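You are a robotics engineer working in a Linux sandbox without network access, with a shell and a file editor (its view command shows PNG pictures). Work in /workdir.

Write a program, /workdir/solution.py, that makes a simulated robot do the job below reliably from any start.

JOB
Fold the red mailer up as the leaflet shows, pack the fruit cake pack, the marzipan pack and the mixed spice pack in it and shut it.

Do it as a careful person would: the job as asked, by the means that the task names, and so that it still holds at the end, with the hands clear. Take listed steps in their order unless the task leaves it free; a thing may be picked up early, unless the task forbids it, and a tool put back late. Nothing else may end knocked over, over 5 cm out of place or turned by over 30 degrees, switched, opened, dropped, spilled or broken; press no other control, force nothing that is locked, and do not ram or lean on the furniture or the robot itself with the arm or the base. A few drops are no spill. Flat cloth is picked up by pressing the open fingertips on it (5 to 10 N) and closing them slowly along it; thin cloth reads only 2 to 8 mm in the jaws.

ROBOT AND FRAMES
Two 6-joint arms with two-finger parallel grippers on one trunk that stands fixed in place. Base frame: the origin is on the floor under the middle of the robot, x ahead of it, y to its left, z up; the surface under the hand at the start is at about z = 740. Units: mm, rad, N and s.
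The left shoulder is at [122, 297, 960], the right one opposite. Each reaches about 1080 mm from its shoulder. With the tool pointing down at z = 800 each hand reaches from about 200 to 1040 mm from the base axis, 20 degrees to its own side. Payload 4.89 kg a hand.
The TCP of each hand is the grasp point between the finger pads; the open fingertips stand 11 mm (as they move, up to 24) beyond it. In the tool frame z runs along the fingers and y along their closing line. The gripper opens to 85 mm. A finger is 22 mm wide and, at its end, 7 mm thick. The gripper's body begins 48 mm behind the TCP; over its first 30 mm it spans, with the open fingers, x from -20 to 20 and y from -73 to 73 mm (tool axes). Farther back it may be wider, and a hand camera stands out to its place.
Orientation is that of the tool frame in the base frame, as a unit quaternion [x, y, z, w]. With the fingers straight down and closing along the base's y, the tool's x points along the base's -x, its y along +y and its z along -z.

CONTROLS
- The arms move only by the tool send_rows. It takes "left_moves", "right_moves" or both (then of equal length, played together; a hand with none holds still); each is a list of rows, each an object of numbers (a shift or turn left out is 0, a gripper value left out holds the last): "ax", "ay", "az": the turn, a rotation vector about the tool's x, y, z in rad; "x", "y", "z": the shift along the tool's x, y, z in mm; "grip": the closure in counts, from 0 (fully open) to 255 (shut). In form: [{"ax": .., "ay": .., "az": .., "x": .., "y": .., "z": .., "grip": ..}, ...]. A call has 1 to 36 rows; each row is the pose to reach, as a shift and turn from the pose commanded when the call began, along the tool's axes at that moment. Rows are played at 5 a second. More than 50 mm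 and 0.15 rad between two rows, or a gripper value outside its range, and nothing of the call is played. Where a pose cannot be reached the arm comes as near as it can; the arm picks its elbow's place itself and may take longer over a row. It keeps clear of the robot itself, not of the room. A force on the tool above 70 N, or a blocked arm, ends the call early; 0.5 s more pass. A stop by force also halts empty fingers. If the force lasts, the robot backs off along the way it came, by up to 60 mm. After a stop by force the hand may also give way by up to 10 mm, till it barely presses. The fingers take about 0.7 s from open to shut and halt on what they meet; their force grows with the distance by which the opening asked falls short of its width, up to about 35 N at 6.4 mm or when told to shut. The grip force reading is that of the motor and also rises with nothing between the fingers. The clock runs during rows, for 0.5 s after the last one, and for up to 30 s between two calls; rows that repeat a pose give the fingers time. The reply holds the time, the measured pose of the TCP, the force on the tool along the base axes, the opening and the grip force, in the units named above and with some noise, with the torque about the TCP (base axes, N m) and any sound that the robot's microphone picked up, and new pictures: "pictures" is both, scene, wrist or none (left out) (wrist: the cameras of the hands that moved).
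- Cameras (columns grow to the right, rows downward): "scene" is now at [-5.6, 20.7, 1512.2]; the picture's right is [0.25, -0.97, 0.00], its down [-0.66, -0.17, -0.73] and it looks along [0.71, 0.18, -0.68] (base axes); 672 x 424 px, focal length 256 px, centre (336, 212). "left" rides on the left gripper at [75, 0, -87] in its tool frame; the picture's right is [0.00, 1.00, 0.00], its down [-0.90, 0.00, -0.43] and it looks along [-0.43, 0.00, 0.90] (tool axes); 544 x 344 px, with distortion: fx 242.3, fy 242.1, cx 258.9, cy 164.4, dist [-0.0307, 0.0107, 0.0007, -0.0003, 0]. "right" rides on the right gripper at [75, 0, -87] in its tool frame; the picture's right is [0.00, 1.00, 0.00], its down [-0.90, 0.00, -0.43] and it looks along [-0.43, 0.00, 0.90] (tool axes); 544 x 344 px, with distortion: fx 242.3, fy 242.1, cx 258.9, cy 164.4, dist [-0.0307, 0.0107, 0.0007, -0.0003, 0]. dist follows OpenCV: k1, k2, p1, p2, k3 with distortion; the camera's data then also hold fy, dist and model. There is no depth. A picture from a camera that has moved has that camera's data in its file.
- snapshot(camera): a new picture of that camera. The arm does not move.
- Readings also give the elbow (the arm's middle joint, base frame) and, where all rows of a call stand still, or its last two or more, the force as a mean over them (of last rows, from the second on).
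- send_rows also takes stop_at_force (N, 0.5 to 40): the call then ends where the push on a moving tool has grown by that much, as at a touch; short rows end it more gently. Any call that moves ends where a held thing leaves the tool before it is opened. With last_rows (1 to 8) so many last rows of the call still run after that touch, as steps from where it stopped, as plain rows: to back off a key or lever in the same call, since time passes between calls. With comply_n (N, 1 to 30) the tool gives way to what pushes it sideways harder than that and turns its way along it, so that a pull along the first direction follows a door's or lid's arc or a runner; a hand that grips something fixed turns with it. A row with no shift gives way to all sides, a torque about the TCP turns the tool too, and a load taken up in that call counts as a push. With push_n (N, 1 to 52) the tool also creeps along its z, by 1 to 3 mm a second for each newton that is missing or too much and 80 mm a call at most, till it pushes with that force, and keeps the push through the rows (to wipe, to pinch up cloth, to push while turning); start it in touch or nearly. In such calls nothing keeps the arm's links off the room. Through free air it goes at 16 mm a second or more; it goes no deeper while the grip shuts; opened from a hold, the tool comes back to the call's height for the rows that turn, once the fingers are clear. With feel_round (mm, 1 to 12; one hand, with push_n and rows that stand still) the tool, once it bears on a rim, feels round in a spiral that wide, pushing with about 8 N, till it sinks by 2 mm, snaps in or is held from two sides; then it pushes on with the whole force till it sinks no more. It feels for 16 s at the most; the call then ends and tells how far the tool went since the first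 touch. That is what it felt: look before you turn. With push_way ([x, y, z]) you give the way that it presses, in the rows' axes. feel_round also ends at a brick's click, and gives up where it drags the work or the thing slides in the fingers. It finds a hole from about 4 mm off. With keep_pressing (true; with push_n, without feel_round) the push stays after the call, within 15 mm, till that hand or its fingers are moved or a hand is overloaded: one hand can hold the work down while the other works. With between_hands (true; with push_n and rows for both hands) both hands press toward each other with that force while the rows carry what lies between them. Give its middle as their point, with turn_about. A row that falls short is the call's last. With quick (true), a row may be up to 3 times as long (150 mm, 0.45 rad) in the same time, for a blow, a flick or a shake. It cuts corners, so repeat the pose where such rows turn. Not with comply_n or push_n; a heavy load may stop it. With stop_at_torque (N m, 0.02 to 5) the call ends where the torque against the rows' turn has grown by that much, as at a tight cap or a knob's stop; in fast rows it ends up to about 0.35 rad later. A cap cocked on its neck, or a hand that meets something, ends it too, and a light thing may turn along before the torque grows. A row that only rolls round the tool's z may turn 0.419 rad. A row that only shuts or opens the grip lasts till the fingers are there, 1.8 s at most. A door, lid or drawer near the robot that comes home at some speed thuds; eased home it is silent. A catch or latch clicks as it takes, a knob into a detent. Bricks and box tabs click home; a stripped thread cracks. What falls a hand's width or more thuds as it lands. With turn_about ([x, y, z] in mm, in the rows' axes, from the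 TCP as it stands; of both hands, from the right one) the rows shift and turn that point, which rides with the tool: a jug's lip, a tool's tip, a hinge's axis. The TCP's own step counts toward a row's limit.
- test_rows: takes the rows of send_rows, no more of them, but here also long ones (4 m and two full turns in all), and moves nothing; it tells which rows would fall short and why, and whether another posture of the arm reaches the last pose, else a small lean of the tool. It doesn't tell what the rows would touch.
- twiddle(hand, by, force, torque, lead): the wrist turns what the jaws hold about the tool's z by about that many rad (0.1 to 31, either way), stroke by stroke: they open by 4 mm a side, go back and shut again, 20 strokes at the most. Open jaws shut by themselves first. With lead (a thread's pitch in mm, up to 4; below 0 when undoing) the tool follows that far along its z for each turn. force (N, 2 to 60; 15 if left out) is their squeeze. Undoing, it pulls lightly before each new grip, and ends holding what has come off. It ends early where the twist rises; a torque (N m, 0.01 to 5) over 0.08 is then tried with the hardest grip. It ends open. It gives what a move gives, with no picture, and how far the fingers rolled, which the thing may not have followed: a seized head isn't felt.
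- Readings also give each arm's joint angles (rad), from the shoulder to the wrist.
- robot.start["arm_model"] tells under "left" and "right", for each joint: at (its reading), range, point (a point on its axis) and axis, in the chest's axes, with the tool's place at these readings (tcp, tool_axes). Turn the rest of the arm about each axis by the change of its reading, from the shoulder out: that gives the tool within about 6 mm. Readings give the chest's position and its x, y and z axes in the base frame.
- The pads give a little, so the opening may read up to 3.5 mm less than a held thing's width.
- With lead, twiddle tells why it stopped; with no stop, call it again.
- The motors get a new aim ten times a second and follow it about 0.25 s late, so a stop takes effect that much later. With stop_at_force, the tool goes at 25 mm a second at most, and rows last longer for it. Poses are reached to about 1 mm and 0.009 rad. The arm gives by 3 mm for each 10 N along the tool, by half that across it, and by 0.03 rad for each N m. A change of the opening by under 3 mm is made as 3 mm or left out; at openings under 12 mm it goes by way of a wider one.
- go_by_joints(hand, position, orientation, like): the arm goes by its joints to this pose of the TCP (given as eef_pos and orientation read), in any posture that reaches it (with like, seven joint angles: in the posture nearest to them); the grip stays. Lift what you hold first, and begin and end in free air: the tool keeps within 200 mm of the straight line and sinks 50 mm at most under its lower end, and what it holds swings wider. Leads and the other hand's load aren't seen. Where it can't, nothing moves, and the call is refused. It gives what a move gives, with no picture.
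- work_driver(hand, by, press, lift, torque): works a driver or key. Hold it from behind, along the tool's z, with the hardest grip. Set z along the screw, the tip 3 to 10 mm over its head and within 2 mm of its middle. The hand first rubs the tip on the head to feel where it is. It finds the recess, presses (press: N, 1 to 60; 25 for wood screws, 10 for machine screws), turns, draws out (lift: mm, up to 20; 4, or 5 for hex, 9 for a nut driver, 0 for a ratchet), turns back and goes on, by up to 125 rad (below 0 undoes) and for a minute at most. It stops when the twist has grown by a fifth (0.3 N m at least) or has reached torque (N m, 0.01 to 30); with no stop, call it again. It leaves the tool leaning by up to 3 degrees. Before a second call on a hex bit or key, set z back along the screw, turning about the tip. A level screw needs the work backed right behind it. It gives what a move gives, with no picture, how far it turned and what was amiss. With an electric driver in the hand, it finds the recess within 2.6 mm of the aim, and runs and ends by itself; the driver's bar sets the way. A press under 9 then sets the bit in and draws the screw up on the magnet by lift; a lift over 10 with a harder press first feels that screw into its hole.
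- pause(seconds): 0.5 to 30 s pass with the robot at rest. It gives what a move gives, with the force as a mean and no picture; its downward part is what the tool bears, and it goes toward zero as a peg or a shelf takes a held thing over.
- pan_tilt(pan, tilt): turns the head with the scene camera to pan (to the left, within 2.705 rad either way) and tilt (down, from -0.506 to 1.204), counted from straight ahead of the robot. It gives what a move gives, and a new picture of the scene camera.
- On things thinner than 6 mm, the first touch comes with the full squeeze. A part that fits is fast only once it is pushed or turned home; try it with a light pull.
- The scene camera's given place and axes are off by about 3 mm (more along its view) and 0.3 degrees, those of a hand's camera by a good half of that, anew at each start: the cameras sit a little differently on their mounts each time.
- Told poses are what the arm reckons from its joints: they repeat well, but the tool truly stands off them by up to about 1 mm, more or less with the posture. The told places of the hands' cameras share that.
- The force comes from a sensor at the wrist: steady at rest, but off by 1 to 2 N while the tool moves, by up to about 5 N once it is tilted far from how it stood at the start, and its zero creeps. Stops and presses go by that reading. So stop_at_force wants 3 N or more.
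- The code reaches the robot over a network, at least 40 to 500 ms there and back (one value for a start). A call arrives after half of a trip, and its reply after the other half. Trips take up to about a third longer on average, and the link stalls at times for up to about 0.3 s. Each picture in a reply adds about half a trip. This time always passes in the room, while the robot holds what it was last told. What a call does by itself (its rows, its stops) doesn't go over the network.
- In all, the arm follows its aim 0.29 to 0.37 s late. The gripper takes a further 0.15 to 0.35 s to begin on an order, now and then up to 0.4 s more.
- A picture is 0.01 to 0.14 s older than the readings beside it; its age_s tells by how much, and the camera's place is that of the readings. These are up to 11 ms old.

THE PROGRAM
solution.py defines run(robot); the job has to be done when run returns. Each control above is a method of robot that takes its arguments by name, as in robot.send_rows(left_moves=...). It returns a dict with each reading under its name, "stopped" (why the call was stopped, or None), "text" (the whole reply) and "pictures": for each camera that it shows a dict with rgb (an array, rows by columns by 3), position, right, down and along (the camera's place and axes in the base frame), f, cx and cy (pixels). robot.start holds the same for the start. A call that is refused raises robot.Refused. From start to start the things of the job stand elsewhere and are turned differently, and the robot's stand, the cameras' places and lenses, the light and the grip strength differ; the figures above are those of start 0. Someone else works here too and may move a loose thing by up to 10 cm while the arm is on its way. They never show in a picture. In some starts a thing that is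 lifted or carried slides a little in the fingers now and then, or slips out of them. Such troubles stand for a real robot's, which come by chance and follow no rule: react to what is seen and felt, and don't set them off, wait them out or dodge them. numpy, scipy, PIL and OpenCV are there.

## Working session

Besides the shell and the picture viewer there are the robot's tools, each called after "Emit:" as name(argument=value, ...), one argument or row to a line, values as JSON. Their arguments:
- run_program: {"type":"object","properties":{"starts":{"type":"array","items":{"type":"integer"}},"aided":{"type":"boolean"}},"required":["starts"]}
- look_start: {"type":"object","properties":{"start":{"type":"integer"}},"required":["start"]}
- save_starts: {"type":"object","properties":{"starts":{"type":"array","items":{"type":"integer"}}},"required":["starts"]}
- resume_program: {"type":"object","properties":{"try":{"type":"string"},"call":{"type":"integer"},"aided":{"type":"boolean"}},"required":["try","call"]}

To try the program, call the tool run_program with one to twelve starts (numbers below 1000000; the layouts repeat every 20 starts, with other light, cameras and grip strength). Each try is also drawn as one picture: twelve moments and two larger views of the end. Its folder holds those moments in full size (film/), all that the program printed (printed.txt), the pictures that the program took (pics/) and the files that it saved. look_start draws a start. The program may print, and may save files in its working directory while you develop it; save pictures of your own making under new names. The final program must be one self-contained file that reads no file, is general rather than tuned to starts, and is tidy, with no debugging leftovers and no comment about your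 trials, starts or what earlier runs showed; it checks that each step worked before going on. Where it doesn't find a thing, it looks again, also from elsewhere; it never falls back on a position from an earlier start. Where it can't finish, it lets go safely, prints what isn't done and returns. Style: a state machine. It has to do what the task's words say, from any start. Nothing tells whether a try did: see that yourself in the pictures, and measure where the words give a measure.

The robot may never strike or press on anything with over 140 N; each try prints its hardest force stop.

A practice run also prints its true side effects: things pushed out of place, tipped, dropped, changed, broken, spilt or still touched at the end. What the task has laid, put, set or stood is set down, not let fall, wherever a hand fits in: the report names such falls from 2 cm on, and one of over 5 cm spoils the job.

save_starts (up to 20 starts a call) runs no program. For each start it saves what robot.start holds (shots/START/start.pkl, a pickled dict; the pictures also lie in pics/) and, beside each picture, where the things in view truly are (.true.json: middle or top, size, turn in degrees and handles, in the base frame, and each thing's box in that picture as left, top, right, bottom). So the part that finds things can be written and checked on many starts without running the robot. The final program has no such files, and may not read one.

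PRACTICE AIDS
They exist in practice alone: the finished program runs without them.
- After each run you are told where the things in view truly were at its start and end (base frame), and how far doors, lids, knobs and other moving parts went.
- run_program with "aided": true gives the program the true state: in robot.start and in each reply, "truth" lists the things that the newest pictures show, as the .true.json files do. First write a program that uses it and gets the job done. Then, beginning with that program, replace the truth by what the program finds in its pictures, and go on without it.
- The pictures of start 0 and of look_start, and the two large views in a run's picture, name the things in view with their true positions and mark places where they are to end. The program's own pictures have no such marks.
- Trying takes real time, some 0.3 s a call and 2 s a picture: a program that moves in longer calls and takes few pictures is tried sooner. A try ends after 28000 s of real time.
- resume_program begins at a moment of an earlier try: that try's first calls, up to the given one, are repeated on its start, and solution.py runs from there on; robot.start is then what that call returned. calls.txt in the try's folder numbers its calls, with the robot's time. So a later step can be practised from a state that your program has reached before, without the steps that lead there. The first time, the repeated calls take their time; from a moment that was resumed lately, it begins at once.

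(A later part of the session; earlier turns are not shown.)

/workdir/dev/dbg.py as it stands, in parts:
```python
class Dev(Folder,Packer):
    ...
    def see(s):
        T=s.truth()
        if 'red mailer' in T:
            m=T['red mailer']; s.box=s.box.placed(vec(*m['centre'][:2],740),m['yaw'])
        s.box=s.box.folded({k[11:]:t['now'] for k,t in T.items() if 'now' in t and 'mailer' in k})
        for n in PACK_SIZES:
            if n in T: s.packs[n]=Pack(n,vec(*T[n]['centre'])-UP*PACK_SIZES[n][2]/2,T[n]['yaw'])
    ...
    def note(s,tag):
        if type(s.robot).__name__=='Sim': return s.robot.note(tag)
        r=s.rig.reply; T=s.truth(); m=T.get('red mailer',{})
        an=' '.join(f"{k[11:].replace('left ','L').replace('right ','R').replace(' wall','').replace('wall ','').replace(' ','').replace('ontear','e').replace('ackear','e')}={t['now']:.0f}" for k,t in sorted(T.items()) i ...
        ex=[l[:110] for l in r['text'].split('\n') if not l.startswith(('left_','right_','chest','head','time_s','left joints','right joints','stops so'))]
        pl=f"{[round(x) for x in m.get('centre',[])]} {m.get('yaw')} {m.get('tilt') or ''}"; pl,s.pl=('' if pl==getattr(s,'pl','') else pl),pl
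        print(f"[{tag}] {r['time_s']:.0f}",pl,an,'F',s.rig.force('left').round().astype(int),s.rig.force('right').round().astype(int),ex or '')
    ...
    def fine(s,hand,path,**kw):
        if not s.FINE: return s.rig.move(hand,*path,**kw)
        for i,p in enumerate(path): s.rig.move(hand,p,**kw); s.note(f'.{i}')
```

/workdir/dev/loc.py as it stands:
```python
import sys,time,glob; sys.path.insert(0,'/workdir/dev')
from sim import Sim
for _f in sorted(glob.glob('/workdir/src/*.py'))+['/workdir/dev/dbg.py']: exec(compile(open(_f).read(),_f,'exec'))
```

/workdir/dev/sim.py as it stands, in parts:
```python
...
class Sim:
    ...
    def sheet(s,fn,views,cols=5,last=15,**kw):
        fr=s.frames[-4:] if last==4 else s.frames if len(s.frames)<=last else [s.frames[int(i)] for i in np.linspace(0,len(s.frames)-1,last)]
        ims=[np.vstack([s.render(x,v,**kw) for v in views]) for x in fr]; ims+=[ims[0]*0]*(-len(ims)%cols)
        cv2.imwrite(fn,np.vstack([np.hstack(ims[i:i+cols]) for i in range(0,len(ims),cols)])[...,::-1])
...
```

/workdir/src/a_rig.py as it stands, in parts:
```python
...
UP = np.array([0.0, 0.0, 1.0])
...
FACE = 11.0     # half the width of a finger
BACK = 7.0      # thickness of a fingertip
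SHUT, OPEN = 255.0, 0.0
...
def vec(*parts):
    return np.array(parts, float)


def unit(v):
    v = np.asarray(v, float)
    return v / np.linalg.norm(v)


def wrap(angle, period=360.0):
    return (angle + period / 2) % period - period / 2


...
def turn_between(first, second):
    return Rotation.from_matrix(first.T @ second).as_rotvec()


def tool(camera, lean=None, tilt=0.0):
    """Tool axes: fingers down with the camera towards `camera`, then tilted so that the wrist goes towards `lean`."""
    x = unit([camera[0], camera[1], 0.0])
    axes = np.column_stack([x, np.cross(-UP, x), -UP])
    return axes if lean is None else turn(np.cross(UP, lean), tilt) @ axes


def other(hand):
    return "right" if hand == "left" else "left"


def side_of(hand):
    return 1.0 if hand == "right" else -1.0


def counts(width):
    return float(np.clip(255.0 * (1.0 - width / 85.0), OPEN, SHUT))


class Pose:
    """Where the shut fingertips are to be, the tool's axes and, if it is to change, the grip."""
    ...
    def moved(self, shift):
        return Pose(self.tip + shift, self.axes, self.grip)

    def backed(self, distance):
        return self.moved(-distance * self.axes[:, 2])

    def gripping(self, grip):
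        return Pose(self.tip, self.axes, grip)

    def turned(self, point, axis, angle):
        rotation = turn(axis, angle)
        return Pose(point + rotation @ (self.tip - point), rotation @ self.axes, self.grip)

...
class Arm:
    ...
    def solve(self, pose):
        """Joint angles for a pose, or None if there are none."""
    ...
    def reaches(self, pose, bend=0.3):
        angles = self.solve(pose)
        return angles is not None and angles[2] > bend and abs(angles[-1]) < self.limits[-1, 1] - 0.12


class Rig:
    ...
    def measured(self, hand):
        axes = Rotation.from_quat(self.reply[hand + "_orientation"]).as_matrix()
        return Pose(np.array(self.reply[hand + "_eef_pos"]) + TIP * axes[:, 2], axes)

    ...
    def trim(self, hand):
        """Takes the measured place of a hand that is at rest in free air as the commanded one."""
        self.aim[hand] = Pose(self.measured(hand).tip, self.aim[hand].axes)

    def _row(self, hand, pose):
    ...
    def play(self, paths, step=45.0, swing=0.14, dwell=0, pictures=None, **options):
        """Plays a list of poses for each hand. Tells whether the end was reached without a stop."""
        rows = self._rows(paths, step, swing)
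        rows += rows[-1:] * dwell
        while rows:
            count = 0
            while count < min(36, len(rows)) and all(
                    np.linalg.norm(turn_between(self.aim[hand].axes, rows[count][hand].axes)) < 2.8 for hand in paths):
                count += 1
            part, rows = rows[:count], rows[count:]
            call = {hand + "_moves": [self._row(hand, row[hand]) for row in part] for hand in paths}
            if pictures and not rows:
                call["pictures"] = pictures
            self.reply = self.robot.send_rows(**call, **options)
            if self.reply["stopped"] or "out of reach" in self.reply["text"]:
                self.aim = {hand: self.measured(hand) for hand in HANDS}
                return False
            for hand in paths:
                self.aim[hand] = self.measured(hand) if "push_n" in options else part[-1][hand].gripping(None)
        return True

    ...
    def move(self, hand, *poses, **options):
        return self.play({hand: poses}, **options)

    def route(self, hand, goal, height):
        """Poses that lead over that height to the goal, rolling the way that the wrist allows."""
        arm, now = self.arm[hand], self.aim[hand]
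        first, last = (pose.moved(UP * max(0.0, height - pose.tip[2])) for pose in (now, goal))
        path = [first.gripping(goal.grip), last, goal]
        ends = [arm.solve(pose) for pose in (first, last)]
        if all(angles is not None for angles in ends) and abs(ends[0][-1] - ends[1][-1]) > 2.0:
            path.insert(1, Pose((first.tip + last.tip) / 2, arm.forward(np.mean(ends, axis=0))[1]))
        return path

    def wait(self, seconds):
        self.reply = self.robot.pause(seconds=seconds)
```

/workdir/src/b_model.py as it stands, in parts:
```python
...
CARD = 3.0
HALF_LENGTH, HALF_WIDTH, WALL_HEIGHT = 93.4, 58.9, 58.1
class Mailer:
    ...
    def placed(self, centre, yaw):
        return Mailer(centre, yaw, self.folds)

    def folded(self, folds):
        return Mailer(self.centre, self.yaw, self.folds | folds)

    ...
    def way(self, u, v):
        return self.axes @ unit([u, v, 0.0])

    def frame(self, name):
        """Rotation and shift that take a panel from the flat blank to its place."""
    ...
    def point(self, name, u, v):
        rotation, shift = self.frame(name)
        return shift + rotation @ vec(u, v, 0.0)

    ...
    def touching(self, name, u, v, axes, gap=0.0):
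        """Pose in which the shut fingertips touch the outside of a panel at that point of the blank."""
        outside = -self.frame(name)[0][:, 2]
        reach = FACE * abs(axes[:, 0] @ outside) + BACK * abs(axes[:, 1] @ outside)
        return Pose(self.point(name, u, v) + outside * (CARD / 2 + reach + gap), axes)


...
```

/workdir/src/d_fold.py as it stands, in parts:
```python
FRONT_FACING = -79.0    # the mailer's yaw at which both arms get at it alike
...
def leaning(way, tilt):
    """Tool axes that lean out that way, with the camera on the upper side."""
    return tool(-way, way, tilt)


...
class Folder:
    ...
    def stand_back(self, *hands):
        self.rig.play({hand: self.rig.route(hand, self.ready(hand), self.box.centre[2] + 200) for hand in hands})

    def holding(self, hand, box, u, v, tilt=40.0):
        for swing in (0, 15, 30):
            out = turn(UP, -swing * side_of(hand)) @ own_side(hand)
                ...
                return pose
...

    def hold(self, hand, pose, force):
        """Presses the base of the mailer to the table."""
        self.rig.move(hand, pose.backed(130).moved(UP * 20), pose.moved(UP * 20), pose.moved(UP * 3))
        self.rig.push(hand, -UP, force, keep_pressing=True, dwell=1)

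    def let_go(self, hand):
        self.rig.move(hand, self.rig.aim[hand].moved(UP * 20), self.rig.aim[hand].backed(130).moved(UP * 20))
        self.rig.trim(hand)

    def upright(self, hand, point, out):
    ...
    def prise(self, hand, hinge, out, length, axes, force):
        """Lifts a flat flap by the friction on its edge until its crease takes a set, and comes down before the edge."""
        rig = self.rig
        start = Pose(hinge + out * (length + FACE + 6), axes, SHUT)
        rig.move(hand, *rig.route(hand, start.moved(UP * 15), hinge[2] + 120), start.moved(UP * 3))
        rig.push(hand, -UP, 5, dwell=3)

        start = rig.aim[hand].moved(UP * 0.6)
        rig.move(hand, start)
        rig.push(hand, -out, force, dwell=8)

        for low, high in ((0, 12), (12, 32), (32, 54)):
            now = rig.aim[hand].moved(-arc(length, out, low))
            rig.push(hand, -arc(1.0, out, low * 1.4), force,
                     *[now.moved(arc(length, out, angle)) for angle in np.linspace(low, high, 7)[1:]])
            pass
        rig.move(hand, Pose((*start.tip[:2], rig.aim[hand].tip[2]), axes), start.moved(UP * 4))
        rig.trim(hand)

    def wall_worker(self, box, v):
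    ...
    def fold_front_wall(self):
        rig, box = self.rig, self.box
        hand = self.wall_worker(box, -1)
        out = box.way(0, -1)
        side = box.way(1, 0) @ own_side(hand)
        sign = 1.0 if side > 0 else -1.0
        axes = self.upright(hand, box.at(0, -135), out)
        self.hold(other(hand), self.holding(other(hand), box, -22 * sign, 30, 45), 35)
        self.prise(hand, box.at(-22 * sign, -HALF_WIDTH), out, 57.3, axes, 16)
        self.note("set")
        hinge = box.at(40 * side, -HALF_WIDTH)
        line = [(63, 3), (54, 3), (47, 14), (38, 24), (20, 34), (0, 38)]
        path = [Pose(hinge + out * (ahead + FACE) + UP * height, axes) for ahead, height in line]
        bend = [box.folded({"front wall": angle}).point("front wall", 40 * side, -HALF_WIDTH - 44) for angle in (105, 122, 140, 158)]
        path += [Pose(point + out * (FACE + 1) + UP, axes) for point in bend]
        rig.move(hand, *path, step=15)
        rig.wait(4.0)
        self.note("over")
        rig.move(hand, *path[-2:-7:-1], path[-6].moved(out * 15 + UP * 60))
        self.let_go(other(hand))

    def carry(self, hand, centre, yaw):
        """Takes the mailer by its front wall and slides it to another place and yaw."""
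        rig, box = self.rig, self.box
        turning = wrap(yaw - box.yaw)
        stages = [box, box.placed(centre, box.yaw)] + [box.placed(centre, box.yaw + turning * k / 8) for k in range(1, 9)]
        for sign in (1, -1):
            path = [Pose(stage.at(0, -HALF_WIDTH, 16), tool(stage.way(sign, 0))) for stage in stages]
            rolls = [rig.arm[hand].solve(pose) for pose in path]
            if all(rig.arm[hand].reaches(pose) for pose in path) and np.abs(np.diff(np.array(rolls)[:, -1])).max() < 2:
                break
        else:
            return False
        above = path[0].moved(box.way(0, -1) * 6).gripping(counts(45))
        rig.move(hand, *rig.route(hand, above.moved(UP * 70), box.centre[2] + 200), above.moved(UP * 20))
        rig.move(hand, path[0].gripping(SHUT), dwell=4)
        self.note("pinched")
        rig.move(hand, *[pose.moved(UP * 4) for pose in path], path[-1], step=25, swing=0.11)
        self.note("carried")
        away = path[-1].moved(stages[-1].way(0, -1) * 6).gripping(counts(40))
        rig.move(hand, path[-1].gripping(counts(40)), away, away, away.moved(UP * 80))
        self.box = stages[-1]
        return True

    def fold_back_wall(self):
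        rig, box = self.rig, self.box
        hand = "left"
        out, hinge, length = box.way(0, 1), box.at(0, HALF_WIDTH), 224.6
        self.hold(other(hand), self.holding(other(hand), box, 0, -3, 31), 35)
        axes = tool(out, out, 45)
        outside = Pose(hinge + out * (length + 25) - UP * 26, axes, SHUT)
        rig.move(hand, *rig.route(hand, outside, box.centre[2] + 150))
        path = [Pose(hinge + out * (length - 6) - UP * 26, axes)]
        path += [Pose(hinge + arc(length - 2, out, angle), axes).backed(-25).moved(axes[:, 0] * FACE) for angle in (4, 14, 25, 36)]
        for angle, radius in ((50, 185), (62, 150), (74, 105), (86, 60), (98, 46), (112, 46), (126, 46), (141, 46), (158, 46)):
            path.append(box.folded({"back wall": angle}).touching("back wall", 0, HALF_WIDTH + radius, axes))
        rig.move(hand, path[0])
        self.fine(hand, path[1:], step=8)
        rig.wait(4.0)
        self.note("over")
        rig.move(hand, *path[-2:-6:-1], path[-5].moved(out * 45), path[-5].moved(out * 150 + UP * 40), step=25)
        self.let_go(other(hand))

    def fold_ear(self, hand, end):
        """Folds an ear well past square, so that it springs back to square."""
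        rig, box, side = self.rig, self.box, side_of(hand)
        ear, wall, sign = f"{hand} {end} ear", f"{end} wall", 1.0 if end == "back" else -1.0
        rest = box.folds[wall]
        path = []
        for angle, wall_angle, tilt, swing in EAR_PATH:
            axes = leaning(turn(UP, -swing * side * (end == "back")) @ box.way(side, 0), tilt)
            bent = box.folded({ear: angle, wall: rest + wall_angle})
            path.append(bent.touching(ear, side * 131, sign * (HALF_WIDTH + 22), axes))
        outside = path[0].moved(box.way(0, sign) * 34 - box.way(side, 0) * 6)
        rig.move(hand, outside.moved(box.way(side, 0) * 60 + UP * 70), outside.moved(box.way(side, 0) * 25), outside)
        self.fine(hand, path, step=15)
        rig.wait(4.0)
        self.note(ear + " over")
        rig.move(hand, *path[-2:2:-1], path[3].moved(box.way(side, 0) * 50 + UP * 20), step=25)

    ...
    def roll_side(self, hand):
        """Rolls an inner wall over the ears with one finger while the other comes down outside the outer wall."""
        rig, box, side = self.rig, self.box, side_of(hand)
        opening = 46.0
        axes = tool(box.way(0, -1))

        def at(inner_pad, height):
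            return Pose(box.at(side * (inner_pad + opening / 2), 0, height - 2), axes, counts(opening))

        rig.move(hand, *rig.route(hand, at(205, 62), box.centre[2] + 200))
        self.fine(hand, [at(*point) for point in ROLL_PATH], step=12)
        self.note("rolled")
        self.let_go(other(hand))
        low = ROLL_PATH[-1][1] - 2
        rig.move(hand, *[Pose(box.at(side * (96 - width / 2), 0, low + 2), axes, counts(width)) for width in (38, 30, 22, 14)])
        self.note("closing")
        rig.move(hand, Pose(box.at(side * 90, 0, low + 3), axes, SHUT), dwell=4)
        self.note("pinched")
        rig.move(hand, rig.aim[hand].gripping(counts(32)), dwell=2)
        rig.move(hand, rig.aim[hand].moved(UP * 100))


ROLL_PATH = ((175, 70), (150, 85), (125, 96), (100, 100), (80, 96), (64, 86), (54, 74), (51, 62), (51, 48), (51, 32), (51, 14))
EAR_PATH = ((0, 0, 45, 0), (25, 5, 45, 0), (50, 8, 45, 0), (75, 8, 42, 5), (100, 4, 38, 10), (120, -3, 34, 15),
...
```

```bash
cd /workdir
python - <<'EOF'
s=open('src/a_rig.py').read()
s=s.replace('''        """Takes the measured place of a hand that is at rest in free air as the commanded one."""
        self.aim[hand] = Pose(self.measured(hand).tip, self.aim[hand].axes)
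''','''        """Corrects the record of the commanded pose of a hand that is at rest in free air."""
        aim, now = self.aim[hand], self.measured(hand)
        self.aim[hand] = Pose(now.tip if np.linalg.norm(now.tip - aim.tip) > 1.5 else aim.tip,
                              now.axes if np.linalg.norm(turn_between(aim.axes, now.axes)) > 0.007 else aim.axes)
''')
s=s.replace('''                self.aim[hand] = self.measured(hand) if "push_n" in options else part[-1][hand].gripping(None)
''','''                last = part[-1][hand]
                self.aim[hand] = Pose(self.measured(hand).tip if "push_n" in options else last.tip, last.axes)
''')
s=s.replace('''    def route(self''','''    def reach(self, hand, *poses, **options):
        """Goes through poses that end in free air."""
        arrived = self.move(hand, *poses, **options)
        self.trim(hand)
        return arrived

    def route(self''')
open('src/a_rig.py','w').write(s)
s=open('src/d_fold.py').read()
s=s.replace('''        self.rig.move(hand, pose.backed(130).moved(UP * 20), pose.moved(UP * 20), pose.moved(UP * 3))
''','''        self.rig.reach(hand, pose.backed(130).moved(UP * 20), pose.moved(UP * 20), pose.moved(UP * 4))
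''')
s=s.replace('''        self.rig.move(hand, self.rig.aim[hand].moved(UP * 20), self.rig.aim[hand].backed(130).moved(UP * 20))
        self.rig.trim(hand)
''','''        self.rig.reach(hand, self.rig.aim[hand].moved(UP * 35), step=20)
        self.rig.reach(hand, self.rig.aim[hand].backed(130))
''')
s=s.replace("        rig.move(hand, *rig.route(hand, start.moved(UP * 15), hinge[2] + 120), start.moved(UP * 3))","        rig.reach(hand, *rig.route(hand, start.moved(UP * 15), hinge[2] + 120), start.moved(UP * 3))")
s=s.replace('''        rig.move(hand, Pose((*start.tip[:2], rig.aim[hand].tip[2]), axes), start.moved(UP * 4))
        rig.trim(hand)
''','''        rig.reach(hand, Pose((*start.tip[:2], rig.aim[hand].tip[2]), axes).moved(out * 8), start.moved(UP * 12 + out * 8))
''')
s=s.replace("line = [(63, 3), (54, 3),","line = [(66, 3), (54, 3),")
a=s.index("    def carry("); b=s.index("    def fold_ear")
s=s[:a]+'''    def carry(self, hand, centre, yaw):
        """Takes the mailer by its front wall, slides it to another place and turns it there, clear of the table."""
        rig, box = self.rig, self.box
        turning = wrap(yaw - box.yaw)
        stages = [box.placed(centre, box.yaw + turning * k / 8) for k in range(9)]

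        def pinch(stage, sign, tilt=0.0, lift=0.0):
            pose = Pose(stage.at(0, -HALF_WIDTH, 18), tool(stage.way(sign, 0)))
            return pose.turned(stage.at(0, -HALF_WIDTH), stage.way(1, 0), tilt).moved(UP * lift)

        for sign in (1, -1):
            path = ([pinch(box, sign), pinch(box, sign, 0, 1), pinch(stages[0], sign, 0, 1)]
                    + [pinch(stage, sign, 24, 9) for stage in stages] + [pinch(stages[-1], sign, 8, 3), pinch(stages[-1], sign)])
            rolls = [rig.arm[hand].solve(pose) for pose in path]
            if all(rig.arm[hand].reaches(pose) for pose in path) and np.abs(np.diff(np.array(rolls)[:, -1])).max() < 2:
                break
        else:
            return False
        above = path[0].moved(box.way(0, -1) * 4).gripping(counts(45))
        rig.reach(hand, *rig.route(hand, above.moved(UP * 70), box.centre[2] + 240))
        rig.move(hand, above.moved(UP * 20), path[0])
        rig.move(hand, path[0].gripping(SHUT), dwell=4)
        self.note("pinched")
        rig.move(hand, *path[1:4], step=25, swing=0.11)
        self.note("lifted")
        rig.move(hand, *path[4:], step=25, swing=0.11)
        self.note("carried")
        away = path[-1].moved(stages[-1].way(0, -1) * 4).gripping(counts(40))
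        rig.move(hand, path[-1].gripping(counts(40)), away, away, away.moved(UP * 80))
        self.box = stages[-1]
        return True

    def fold_back_wall(self):
        """Starts the fold at the lid wing that hangs over the table's edge, then presses the wall over from behind."""
        rig, box = self.rig, self.box
        hand, out, aside = "left", box.way(0, 1), box.way(-1, 0)
        self.hold(other(hand), self.holding(other(hand), box, 0, -3, 31), 35)
        axes = tool(aside, aside, 45)
        lift = [box.folded({"back wall": angle}).touching("left lid wing", -129.5, 184, axes, 4).backed(-28)
                for angle in range(0, 80, 6)]
        outside = lift[0].moved(aside * 45 - UP * 4).gripping(SHUT)
        rig.reach(hand, *rig.route(hand, outside, box.centre[2] + 150))
        rig.move(hand, lift[0].moved(-UP * 4), step=15)
        self.fine(hand, lift, step=12)
        rig.wait(1.5)
        self.note("started")
        rig.reach(hand, *lift[-2:4:-1], lift[5].moved(aside * 50), step=30)
        axes = tool(out, out, 45)
        path = [box.folded({"back wall": angle}).touching("back wall", 0, HALF_WIDTH + radius, axes)
                for angle, radius in BACK_PATH]
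        behind = Pose(box.at(0, 300, 60), axes)
        rig.reach(hand, Pose(box.at(-190, 290, 90), tool(unit(out + aside), unit(out + aside), 45)), behind)
        self.fine(hand, path, step=12)
        rig.wait(4.0)
        self.note("over")
        rig.reach(hand, *path[-2:-6:-1], path[-5].moved(out * 45), path[-5].moved(out * 150 + UP * 40), step=25)
        self.let_go(other(hand))

'''+s[b:]
s=s.replace("ROLL_PATH = (","BACK_PATH = ((26, 200), (40, 170), (54, 135), (68, 95), (82, 60), (96, 46), (112, 46), (126, 46), (141, 46), (158, 46))\nROLL_PATH = (")
s=s.replace("        rig.move(hand, outside.moved(box.way(side, 0) * 60 + UP * 70), outside.moved(box.way(side, 0) * 25), outside)","        rig.reach(hand, outside.moved(box.way(side, 0) * 60 + UP * 70), outside.moved(box.way(side, 0) * 25), outside)")
s=s.replace("        rig.move(hand, path[0])\n        self.fine(hand, path[1:], step=9)","        rig.reach(hand, path[0])\n        self.fine(hand, path[1:], step=9)")
s=s.replace("        rig.move(hand, *rig.route(hand, at(205, 62), box.centre[2] + 200))","        rig.reach(hand, *rig.route(hand, at(205, 62), box.centre[2] + 200))")
open('src/d_fold.py','w').write(s)
EOF
cat > dev/t4.py <<'EOF'
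exec(open('dev/loc.py').read())
s=Sim(9,(774,333),180,rest={'front wall':84}); j=Dev(s); j.stand_back('left'); j.rig.move('right',Pose((520,-250,1000),leaning(vec(0,-1,0),30)))
W=vec(690,160,740)
print(j.carry('left',W,15)); j.stand_back('left','right'); j.see(); j.note('moved'); s.frames=[]; j.FINE=True
j.fold_back_wall(); j.note('x'); j.FINE=False
s.sheet('v1.png',[(1,0,-.1)],cols=6,last=18,scale=.55,W=260,H=220,centre=(0,80,130))
j.stand_back('left'); j.see(); print(j.carry('right',W,FRONT_FACING)); j.note('x')
EOF
python dev/t4.py | sed 's/frontear/fe/g; s/backear/be/g' | cut -c1-250
```

```text
[pinched] t=13.5 [774.0, 333.1, 741.6] -180.0 tilt0 front=90 | l_pad>frontwall:9 | Fmax 0 elbow 1.13  
[lifted] t=16.6 [690.0, 161.0, 750.5] 180.0 tilt0 front=66 | l_pad>frontwall:19 | Fmax 7 elbow 1.47  
[carried] t=25.0 [689.9, 159.9, 744.0] 15.0 tilt2 front=88 | l_pad>frontwall:53 l_link2>frontwall:18 | Fmax 7 elbow 0.77  
True
[moved] t=35.1 [689.6, 161.0, 741.5] 15.0 tilt0 front=84 | l_pad>frontwall:8 | Fmax 0 elbow 1.27  
[.0] t=45.4 [689.9, 160.2, 741.3] 14.8 tilt0 front=84 Llidwing=3 | r_pad>base:8 l_link2>Llidwing:2 l_heel>Llidwing:1 | Fmax 31 elbow 1.17  
[.1] t=46.3 [690.0, 160.2, 741.3] 14.7 tilt0 front=84 back=5 lid=2 Llidwing=6 | l_link2>Llidwing:2 l_heel>Llidwing:2 r_pad>base:7 | Fmax 30 elbow 2.49  
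[.2] t=47.2 [690.0, 160.2, 741.3] 14.6 tilt0 front=84 back=9 lid=4 Llidwing=8 | l_link2>Llidwing:1 l_heel>Llidwing:3 r_pad>base:8 | Fmax 30 elbow 2.50  
[.3] t=48.1 [690.0, 160.2, 741.3] 14.6 tilt0 front=84 back=12 lid=7 Llidwing=11 | l_heel>Llidwing:3 l_link2>Llidwing:0 r_pad>base:7 | Fmax 29 elbow 2.51  
[.4] t=49.0 [690.1, 160.2, 741.3] 14.5 tilt0 front=84 back=14 lid=8 Llidwing=12 | l_heel>Llidwing:6 r_pad>base:7 l_pad>Llidwing:3 | Fmax 29 elbow 2.52  
[.5] t=49.9 [690.1, 160.2, 741.3] 14.5 tilt0 front=84 back=19 lid=9 Llidwing=13 | l_pad>Llidwing:3 r_pad>base:7 | Fmax 30 elbow 2.52  
[.6] t=50.8 [690.2, 160.2, 741.3] 14.4 tilt0 front=84 back=25 lid=9 Llidwing=13 | l_pad>Llidwing:3 r_pad>base:9 l_back>Llidwing:1 | Fmax 29 elbow 2.52  
[.7] t=51.7 [690.2, 160.2, 741.3] 14.4 tilt0 front=84 back=31 lid=9 Llidwing=13 | l_pad>Llidwing:2 l_back>Llidwing:3 r_pad>base:8 | Fmax 30 elbow 2.52  
[.8] t=52.6 [690.2, 160.1, 741.3] 14.4 tilt0 front=84 back=37 lid=9 Llidwing=12 | l_back>Llidwing:3 r_pad>base:8 | Fmax 31 elbow 2.51  
[.9] t=53.5 [690.3, 160.1, 741.3] 14.4 tilt0 front=84 back=44 lid=9 Llidwing=12 | l_back>Llidwing:3 r_pad>base:12 | Fmax 33 elbow 2.49  
[.10] t=54.4 [690.3, 160.1, 741.3] 14.4 tilt0 front=84 back=50 lid=9 Llidwing=11 | l_back>Llidwing:3 r_pad>base:10 | Fmax 32 elbow 2.47  
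[.11] t=55.3 [690.3, 160.1, 741.3] 14.4 tilt0 front=84 back=56 lid=9 Llidwing=10 | l_back>Llidwing:3 r_pad>base:13 | Fmax 31 elbow 2.45  
[.12] t=56.2 [690.3, 160.0, 741.3] 14.4 tilt0 front=84 back=62 lid=9 Llidwing=10 | l_back>Llidwing:2 r_pad>base:9 l_heel>Llidwing:1 | Fmax 32 elbow 2.43  
[.13] t=57.1 [690.4, 160.0, 741.3] 14.4 tilt0 front=84 back=68 lid=9 Llidwing=10 | l_back>Llidwing:2 l_heel>Llidwing:1 r_pad>base:12 | Fmax 33 elbow 2.40  
[started] t=58.6 [690.4, 160.0, 741.3] 14.4 tilt0 front=84 back=69 lid=9 Llidwing=10 | l_back>Llidwing:2 l_heel>Llidwing:1 r_pad>base:7 | Fmax 29 elbow 9.00  
[.0] t=65.5 [690.5, 160.0, 741.3] 14.4 tilt0 front=84 back=31 | l_back>Llidwing:2 l_heel>Llidwing:1 r_pad>base:14 | Fmax 34 elbow 2.01 ['left UNREACHABLE q=[ 2.9  0.8 -1.1]', 'left UNREACHABLE q=[ 2.9  0.8 -1.5]', 'left UNREACHABLE q=[ 2.9  1.  -0.7]
[.1] t=67.0 [691.0, 158.4, 741.3] 14.4 tilt0 front=84 back=11 lid=42 tuckflap=-7 | r_pad>base:8 l_pad>tuckflap:2 l_heel>tuckflap:15 | Fmax 32 elbow 2.02  
[.2] t=68.5 [691.0, 158.6, 741.3] 14.4 tilt0 front=84 back=36 lid=29 | l_pad>tuckflap:3 l_heel>tuckflap:8 r_pad>base:12 l_pad>lid:0 | Fmax 30 elbow 2.01  
[.3] t=69.8 [691.0, 158.6, 741.3] 14.4 tilt0 front=84 back=50 lid=36 | l_pad>lid:1 r_pad>base:13 | Fmax 32 elbow 2.00  
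[.4] t=71.1 [691.1, 158.5, 741.3] 14.4 tilt0 front=84 back=72 lid=37 | l_pad>lid:5 r_pad>base:11 | Fmax 30 elbow 1.99  
[.5] t=72.0 [691.2, 158.1, 741.1] 14.4 tilt0 front=84 back=90 lid=20 | l_pad>lid:3 r_pad>base:9 l_pad>backwall:5 r_cam>tuckflap:0 | Fmax 35 elbow 1.98  
[.6] t=72.9 [691.4, 157.9, 741.2] 14.4 tilt0 front=84 back=105 lid=-2 | l_pad>backwall:7 r_pad>base:8 r_cam>tuckflap:1 l_pad>lid:1 r_cam>lid:2 | Fmax 32 elbow 1.97  
[.7] t=73.8 [691.5, 157.8, 741.2] 14.3 tilt0 front=84 back=118 lid=-22 | l_pad>backwall:5 r_pad>base:8 r_cam>lid:2 r_cam>tuckflap:2 | Fmax 29 elbow 1.95  
[.8] t=74.7 [691.6, 157.7, 741.1] 14.3 tilt0 front=84 back=131 lid=-40 | l_pad>backwall:5 r_pad>base:8 r_cam>tuckflap:2 | Fmax 34 elbow 1.94  
[.9] t=75.4 [691.6, 157.6, 741.1] 14.3 tilt0 front=84 back=140 lid=-52 tuckflap=-2 Rbe=-2 Lbe=-2 | l_pad>backwall:10 r_pad>base:9 r_cam>tuckflap:2 | Fmax 35 elbow 1.93  
[over] t=79.4 [691.8, 157.1, 741.1] 14.4 tilt0 front=84 back=140 lid=-52 tuckflap=-2 Rbe=-2 Lbe=-2 | l_pad>backwall:9 r_pad>base:8 r_cam>tuckflap:2 | Fmax 30 elbow 9.00  
[x] t=84.1 [691.8, 157.4, 741.6] 14.5 tilt0 front=84 back=78 lid=-22 | l_pad>backwall:9 r_pad>base:14 r_cam>tuckflap:2 | Fmax 52 elbow 1.16  
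[pinched] t=97.8 [691.9, 157.4, 741.7] 14.5 tilt0 front=90 back=78 lid=-22 | r_pad>frontwall:8 | Fmax 0 elbow 0.62  
[lifted] t=99.5 [690.2, 159.1, 751.7] 14.5 tilt1 front=67 back=77 lid=-22 | r_pad>frontwall:32 r_link2>frontwall:22 | Fmax 6 elbow 0.97  
[carried] t=104.2 [689.9, 160.0, 742.2] -79.0 tilt1 front=89 back=78 lid=-22 | r_pad>frontwall:43 | Fmax 5 elbow 1.09  
True
[x] t=105.7 [690.0, 160.1, 741.6] -79.0 tilt0 front=84 back=78 lid=-22 | r_pad>frontwall:8 | Fmax 0 elbow 1.05  
```

```bash
cd /workdir
python - <<'EOF'
s=open('src/d_fold.py').read()
a=s.index("    def fold_back_wall"); b=s.index("    def fold_ear")
s=s[:a]+'''    def wing_lift(self, hand, box):
        """Poses in which the side of the fingertips lifts the lid by the edge of a wing."""
        side, path = side_of(hand), []
        axes = tool(box.way(side, 0), box.way(side, 0), 45)
        for angle in range(-6, 104, 6):
            bent = box.folded({"back wall": angle})
            edge, along = bent.point(hand + " lid wing", side * 129.5, 196), bent.frame("lid")[0][:, 1]
            below = unit(np.cross(along, axes[:, 2])) * -side
            clear = FACE * abs(axes[:, 0] @ below) + BACK * abs(axes[:, 1] @ below) + CARD / 2
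            path.append(Pose(edge + below * clear, axes, SHUT).backed(min(angle, 30) / 6 - 25))
        return path

    def fold_back_wall(self, hand):
        """Starts the fold at the lid wing that hangs over the table's edge, then presses the wall over from behind."""
        rig, box = self.rig, self.box
        out, aside = box.way(0, 1), box.way(side_of(hand), 0)
        self.hold(other(hand), self.holding(other(hand), box, 0, -3, 31), 35)
        lift = self.wing_lift(hand, box)
        rig.reach(hand, *rig.route(hand, lift[0].moved(aside * 45), box.centre[2] + 150))
        self.fine(hand, lift, step=15)
        rig.wait(2.0)
        self.note("started")
        axes = tool(out, out, 45)
        path = [box.folded({"back wall": angle}).touching("back wall", 0, HALF_WIDTH + radius, axes)
                for angle, radius in BACK_PATH]
        corner = Pose(box.at(side_of(hand) * 170, 290, 100), tool(unit(out + aside), unit(out + aside), 45))
        rig.reach(hand, *lift[-2:6:-1], lift[7].moved(aside * 50), corner, Pose(box.at(0, 290, 90), axes), step=30)
        self.fine(hand, path, step=12)
        rig.wait(4.0)
        self.note("over")
        rig.reach(hand, *path[-2:-6:-1], path[-5].moved(out * 45), path[-5].moved(out * 150 + UP * 40), step=25)
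        self.let_go(other(hand))

'''+s[b:]
s=s.replace("BACK_PATH = ((26, 200), (40, 170), (54, 135), (68, 95), (82, 60), (96, 46),","BACK_PATH = ((34, 192), (50, 185), (62, 150), (74, 105), (86, 60), (98, 46),")
open('src/d_fold.py','w').write(s)
EOF
cat > dev/t4.py <<'EOF'
exec(open('dev/loc.py').read())
s=Sim(9,(774,333),180,rest={'front wall':84}); j=Dev(s); j.stand_back('left'); j.rig.move('right',Pose((520,-250,1000),leaning(vec(0,-1,0),30)))
W=vec(690,160,740)
print(j.carry('left',W,165)); j.stand_back('left','right'); j.see(); j.note('moved'); s.frames=[]; j.FINE=True
j.fold_back_wall('right'); j.note('x'); j.FINE=False
s.sheet('v1.png',[(1,0,-.1)],cols=6,last=18,scale=.55,W=260,H=220,centre=(0,80,130))
j.stand_back('right'); j.see(); print(j.carry('left',W,FRONT_FACING)); j.note('x')
EOF
python dev/t4.py | sed 's/frontear/fe/g; s/backear/be/g; s/tilt0 front=84//' | cut -c1-220
```

```text
[pinched] t=13.5 [774.0, 333.1, 741.6] -180.0 tilt0 front=90 | l_pad>frontwall:9 | Fmax 0 elbow 1.13  
[lifted] t=16.6 [690.0, 161.0, 750.5] 180.0 tilt0 front=66 | l_pad>frontwall:19 | Fmax 7 elbow 1.47  
[carried] t=19.7 [689.7, 160.1, 742.2] 165.0 tilt0 front=90 | l_pad>frontwall:30 l_link2>frontwall:13 l_heel>frontwall:7 | Fmax 7 elbow 1.59  
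True
[moved] t=25.5 [689.7, 159.5, 741.5] 165.0  | l_pad>frontwall:8 | Fmax 0 elbow 1.28  
[.0] t=34.7 [689.5, 160.4, 741.3] 164.9  | l_pad>base:8 | Fmax 32 elbow 1.28  
[.1] t=35.6 [689.4, 160.4, 741.3] 164.9  | l_pad>base:7 | Fmax 29 elbow 1.96  
[.2] t=36.3 [689.4, 160.5, 741.3] 164.9  back=3 lid=2 Rlidwing=3 | l_pad>base:7 r_pad>Rlidwing:1 | Fmax 30 elbow 1.98  
[.3] t=37.0 [689.4, 160.5, 741.3] 164.9  back=7 lid=5 Rlidwing=5 | r_pad>Rlidwing:1 l_pad>base:7 | Fmax 30 elbow 1.98  
[.4] t=37.7 [689.4, 160.6, 741.3] 164.9  back=11 lid=7 Rlidwing=7 | r_pad>Rlidwing:1 l_pad>base:8 | Fmax 30 elbow 1.98  
[.5] t=38.4 [689.5, 160.6, 741.2] 164.9  back=14 lid=9 Rlidwing=10 | r_pad>Rlidwing:2 l_pad>base:7 | Fmax 28 elbow 1.98  
[.6] t=39.1 [689.5, 160.7, 741.3] 164.9  back=18 lid=11 Rlidwing=11 | r_pad>Rlidwing:2 l_pad>base:7 | Fmax 28 elbow 1.97  
[.7] t=39.8 [689.5, 160.7, 741.2] 165.0  back=24 lid=10 Rlidwing=11 | r_pad>Rlidwing:3 l_pad>base:7 | Fmax 27 elbow 1.95  
[.8] t=40.5 [689.6, 160.7, 741.3] 165.0  back=30 lid=11 Rlidwing=11 | r_pad>Rlidwing:3 l_pad>base:8 r_back>Rlidwing:2 | Fmax 30 elbow 1.93  
[.9] t=41.2 [689.6, 160.7, 741.2] 165.0  back=36 lid=11 Rlidwing=11 | r_pad>Rlidwing:1 r_back>Rlidwing:3 l_pad>base:8 | Fmax 31 elbow 1.90  
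[.10] t=41.9 [689.6, 160.7, 741.3] 165.0  back=43 lid=11 Rlidwing=11 | r_back>Rlidwing:3 l_pad>base:7 | Fmax 29 elbow 1.87  
[.11] t=42.6 [689.6, 160.8, 741.2] 165.0  back=49 lid=11 Rlidwing=10 | r_back>Rlidwing:3 l_pad>base:7 | Fmax 29 elbow 1.83  
[.12] t=43.3 [689.6, 160.8, 741.2] 165.0  back=56 lid=10 Rlidwing=10 | r_back>Rlidwing:3 l_pad>base:7 | Fmax 29 elbow 1.79  
[.13] t=44.0 [689.6, 160.8, 741.2] 164.9  back=62 lid=10 Rlidwing=9 | r_back>Rlidwing:2 l_pad>base:7 | Fmax 30 elbow 1.75  
[.14] t=44.9 [689.6, 160.9, 741.2] 164.9  back=69 lid=10 Rlidwing=9 | r_back>Rlidwing:2 l_pad>base:7 | Fmax 30 elbow 1.70  
[.15] t=45.8 [689.6, 161.0, 741.2] 164.8  back=75 lid=10 Rlidwing=8 | r_back>Rlidwing:2 l_pad>base:8 | Fmax 31 elbow 1.65  
[.16] t=46.7 [689.5, 161.1, 741.2] 164.8  back=83 lid=9 Rlidwing=6 | r_back>Rlidwing:2 l_pad>base:7 | Fmax 29 elbow 1.60  
[.17] t=47.4 [689.5, 161.2, 741.3] 164.7  back=89 lid=8 Rlidwing=7 | r_back>Rlidwing:2 l_pad>base:7 | Fmax 29 elbow 1.55  
[.18] t=48.1 [689.5, 161.2, 741.3] 164.7  back=95 lid=8 Rlidwing=8 | r_back>Rlidwing:2 l_pad>base:7 | Fmax 29 elbow 1.51  
[started] t=50.1 [689.4, 161.3, 741.3] 164.6  back=95 lid=8 Rlidwing=7 | l_pad>base:7 r_back>Rlidwing:2 | Fmax 29 elbow 9.00  
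[.0] t=57.3 [689.3, 161.2, 741.3] 164.5  back=47 | r_back>Rlidwing:2 l_pad>base:8 | Fmax 34 elbow 1.55  
[.1] t=58.8 [689.3, 161.2, 741.3] 164.5  back=50 | l_pad>base:7 | Fmax 29 elbow 1.91  
[.2] t=60.1 [689.2, 161.1, 740.9] 164.5  back=60 lid=2 | l_pad>base:9 r_pad>lid:0 | Fmax 37 elbow 1.82  
[.3] t=61.6 [689.2, 161.1, 741.3] 164.5  back=72 lid=3 | r_pad>lid:1 l_pad>base:8 | Fmax 32 elbow 1.73  
[.4] t=62.9 [689.3, 161.2, 741.3] 164.5  back=84 | r_pad>lid:1 l_pad>base:8 | Fmax 31 elbow 1.67  
[.5] t=63.8 [689.3, 161.3, 741.3] 164.5  back=94 | r_pad>lid:2 l_pad>base:8 r_pad>backwall:4 | Fmax 31 elbow 1.63  
[.6] t=64.7 [689.4, 161.4, 741.3] 164.6  back=107 lid=-8 | r_pad>backwall:4 l_pad>base:8 l_cam>lid:1 | Fmax 30 elbow 1.60  
[.7] t=65.6 [689.4, 161.6, 741.3] 164.6  back=120 lid=-27 | r_pad>backwall:6 l_pad>base:14 l_cam>lid:2 l_cam>tuckflap:2 | Fmax 29 elbow 1.56  
[.8] t=66.5 [689.4, 161.6, 741.2] 164.6  back=132 lid=-44 | r_pad>backwall:5 l_pad>base:14 l_cam>tuckflap:2 | Fmax 31 elbow 1.53  
[.9] t=67.2 [689.4, 161.7, 741.1] 164.6  back=142 lid=-57 Rbe=-3 Lbe=-3 | r_pad>backwall:9 l_pad>base:15 l_cam>tuckflap:2 l_cam>lid:1 | Fmax 30 elbow 1.51  
[over] t=71.2 [689.4, 162.1, 741.2] 164.6  back=142 lid=-57 Rbe=-3 Lbe=-3 | l_pad>base:7 l_cam>lid:1 l_cam>tuckflap:0 r_pad>backwall:9 | Fmax 29 elbow 9.00  
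[x] t=75.9 [689.3, 162.0, 741.6] 164.5  back=79 lid=-28 | r_pad>backwall:9 l_pad>base:16 l_cam>lid:1 l_cam>tuckflap:2 r_plug>lid:0 r_plug>tuckflap:0 | Fmax 33 elbow 1.53  
[pinched] t=89.6 [689.3, 162.1, 741.7] 164.5 tilt0 front=90 back=79 lid=-28 | l_pad>frontwall:10 | Fmax 0 elbow 1.28  
[lifted] t=91.3 [690.1, 160.8, 751.5] 164.4 tilt1 front=67 back=78 lid=-28 | l_pad>frontwall:13 | Fmax 2 elbow 1.59  
[carried] t=97.6 [689.9, 159.9, 742.0] -79.0 tilt0 front=89 back=79 lid=-28 | l_pad>frontwall:45 l_link2>frontwall:9 | Fmax 6 elbow 1.64  
True
[x] t=99.1 [690.0, 160.0, 741.6] -79.0  back=79 lid=-28 | l_pad>frontwall:8 | Fmax 0 elbow 1.72  
```

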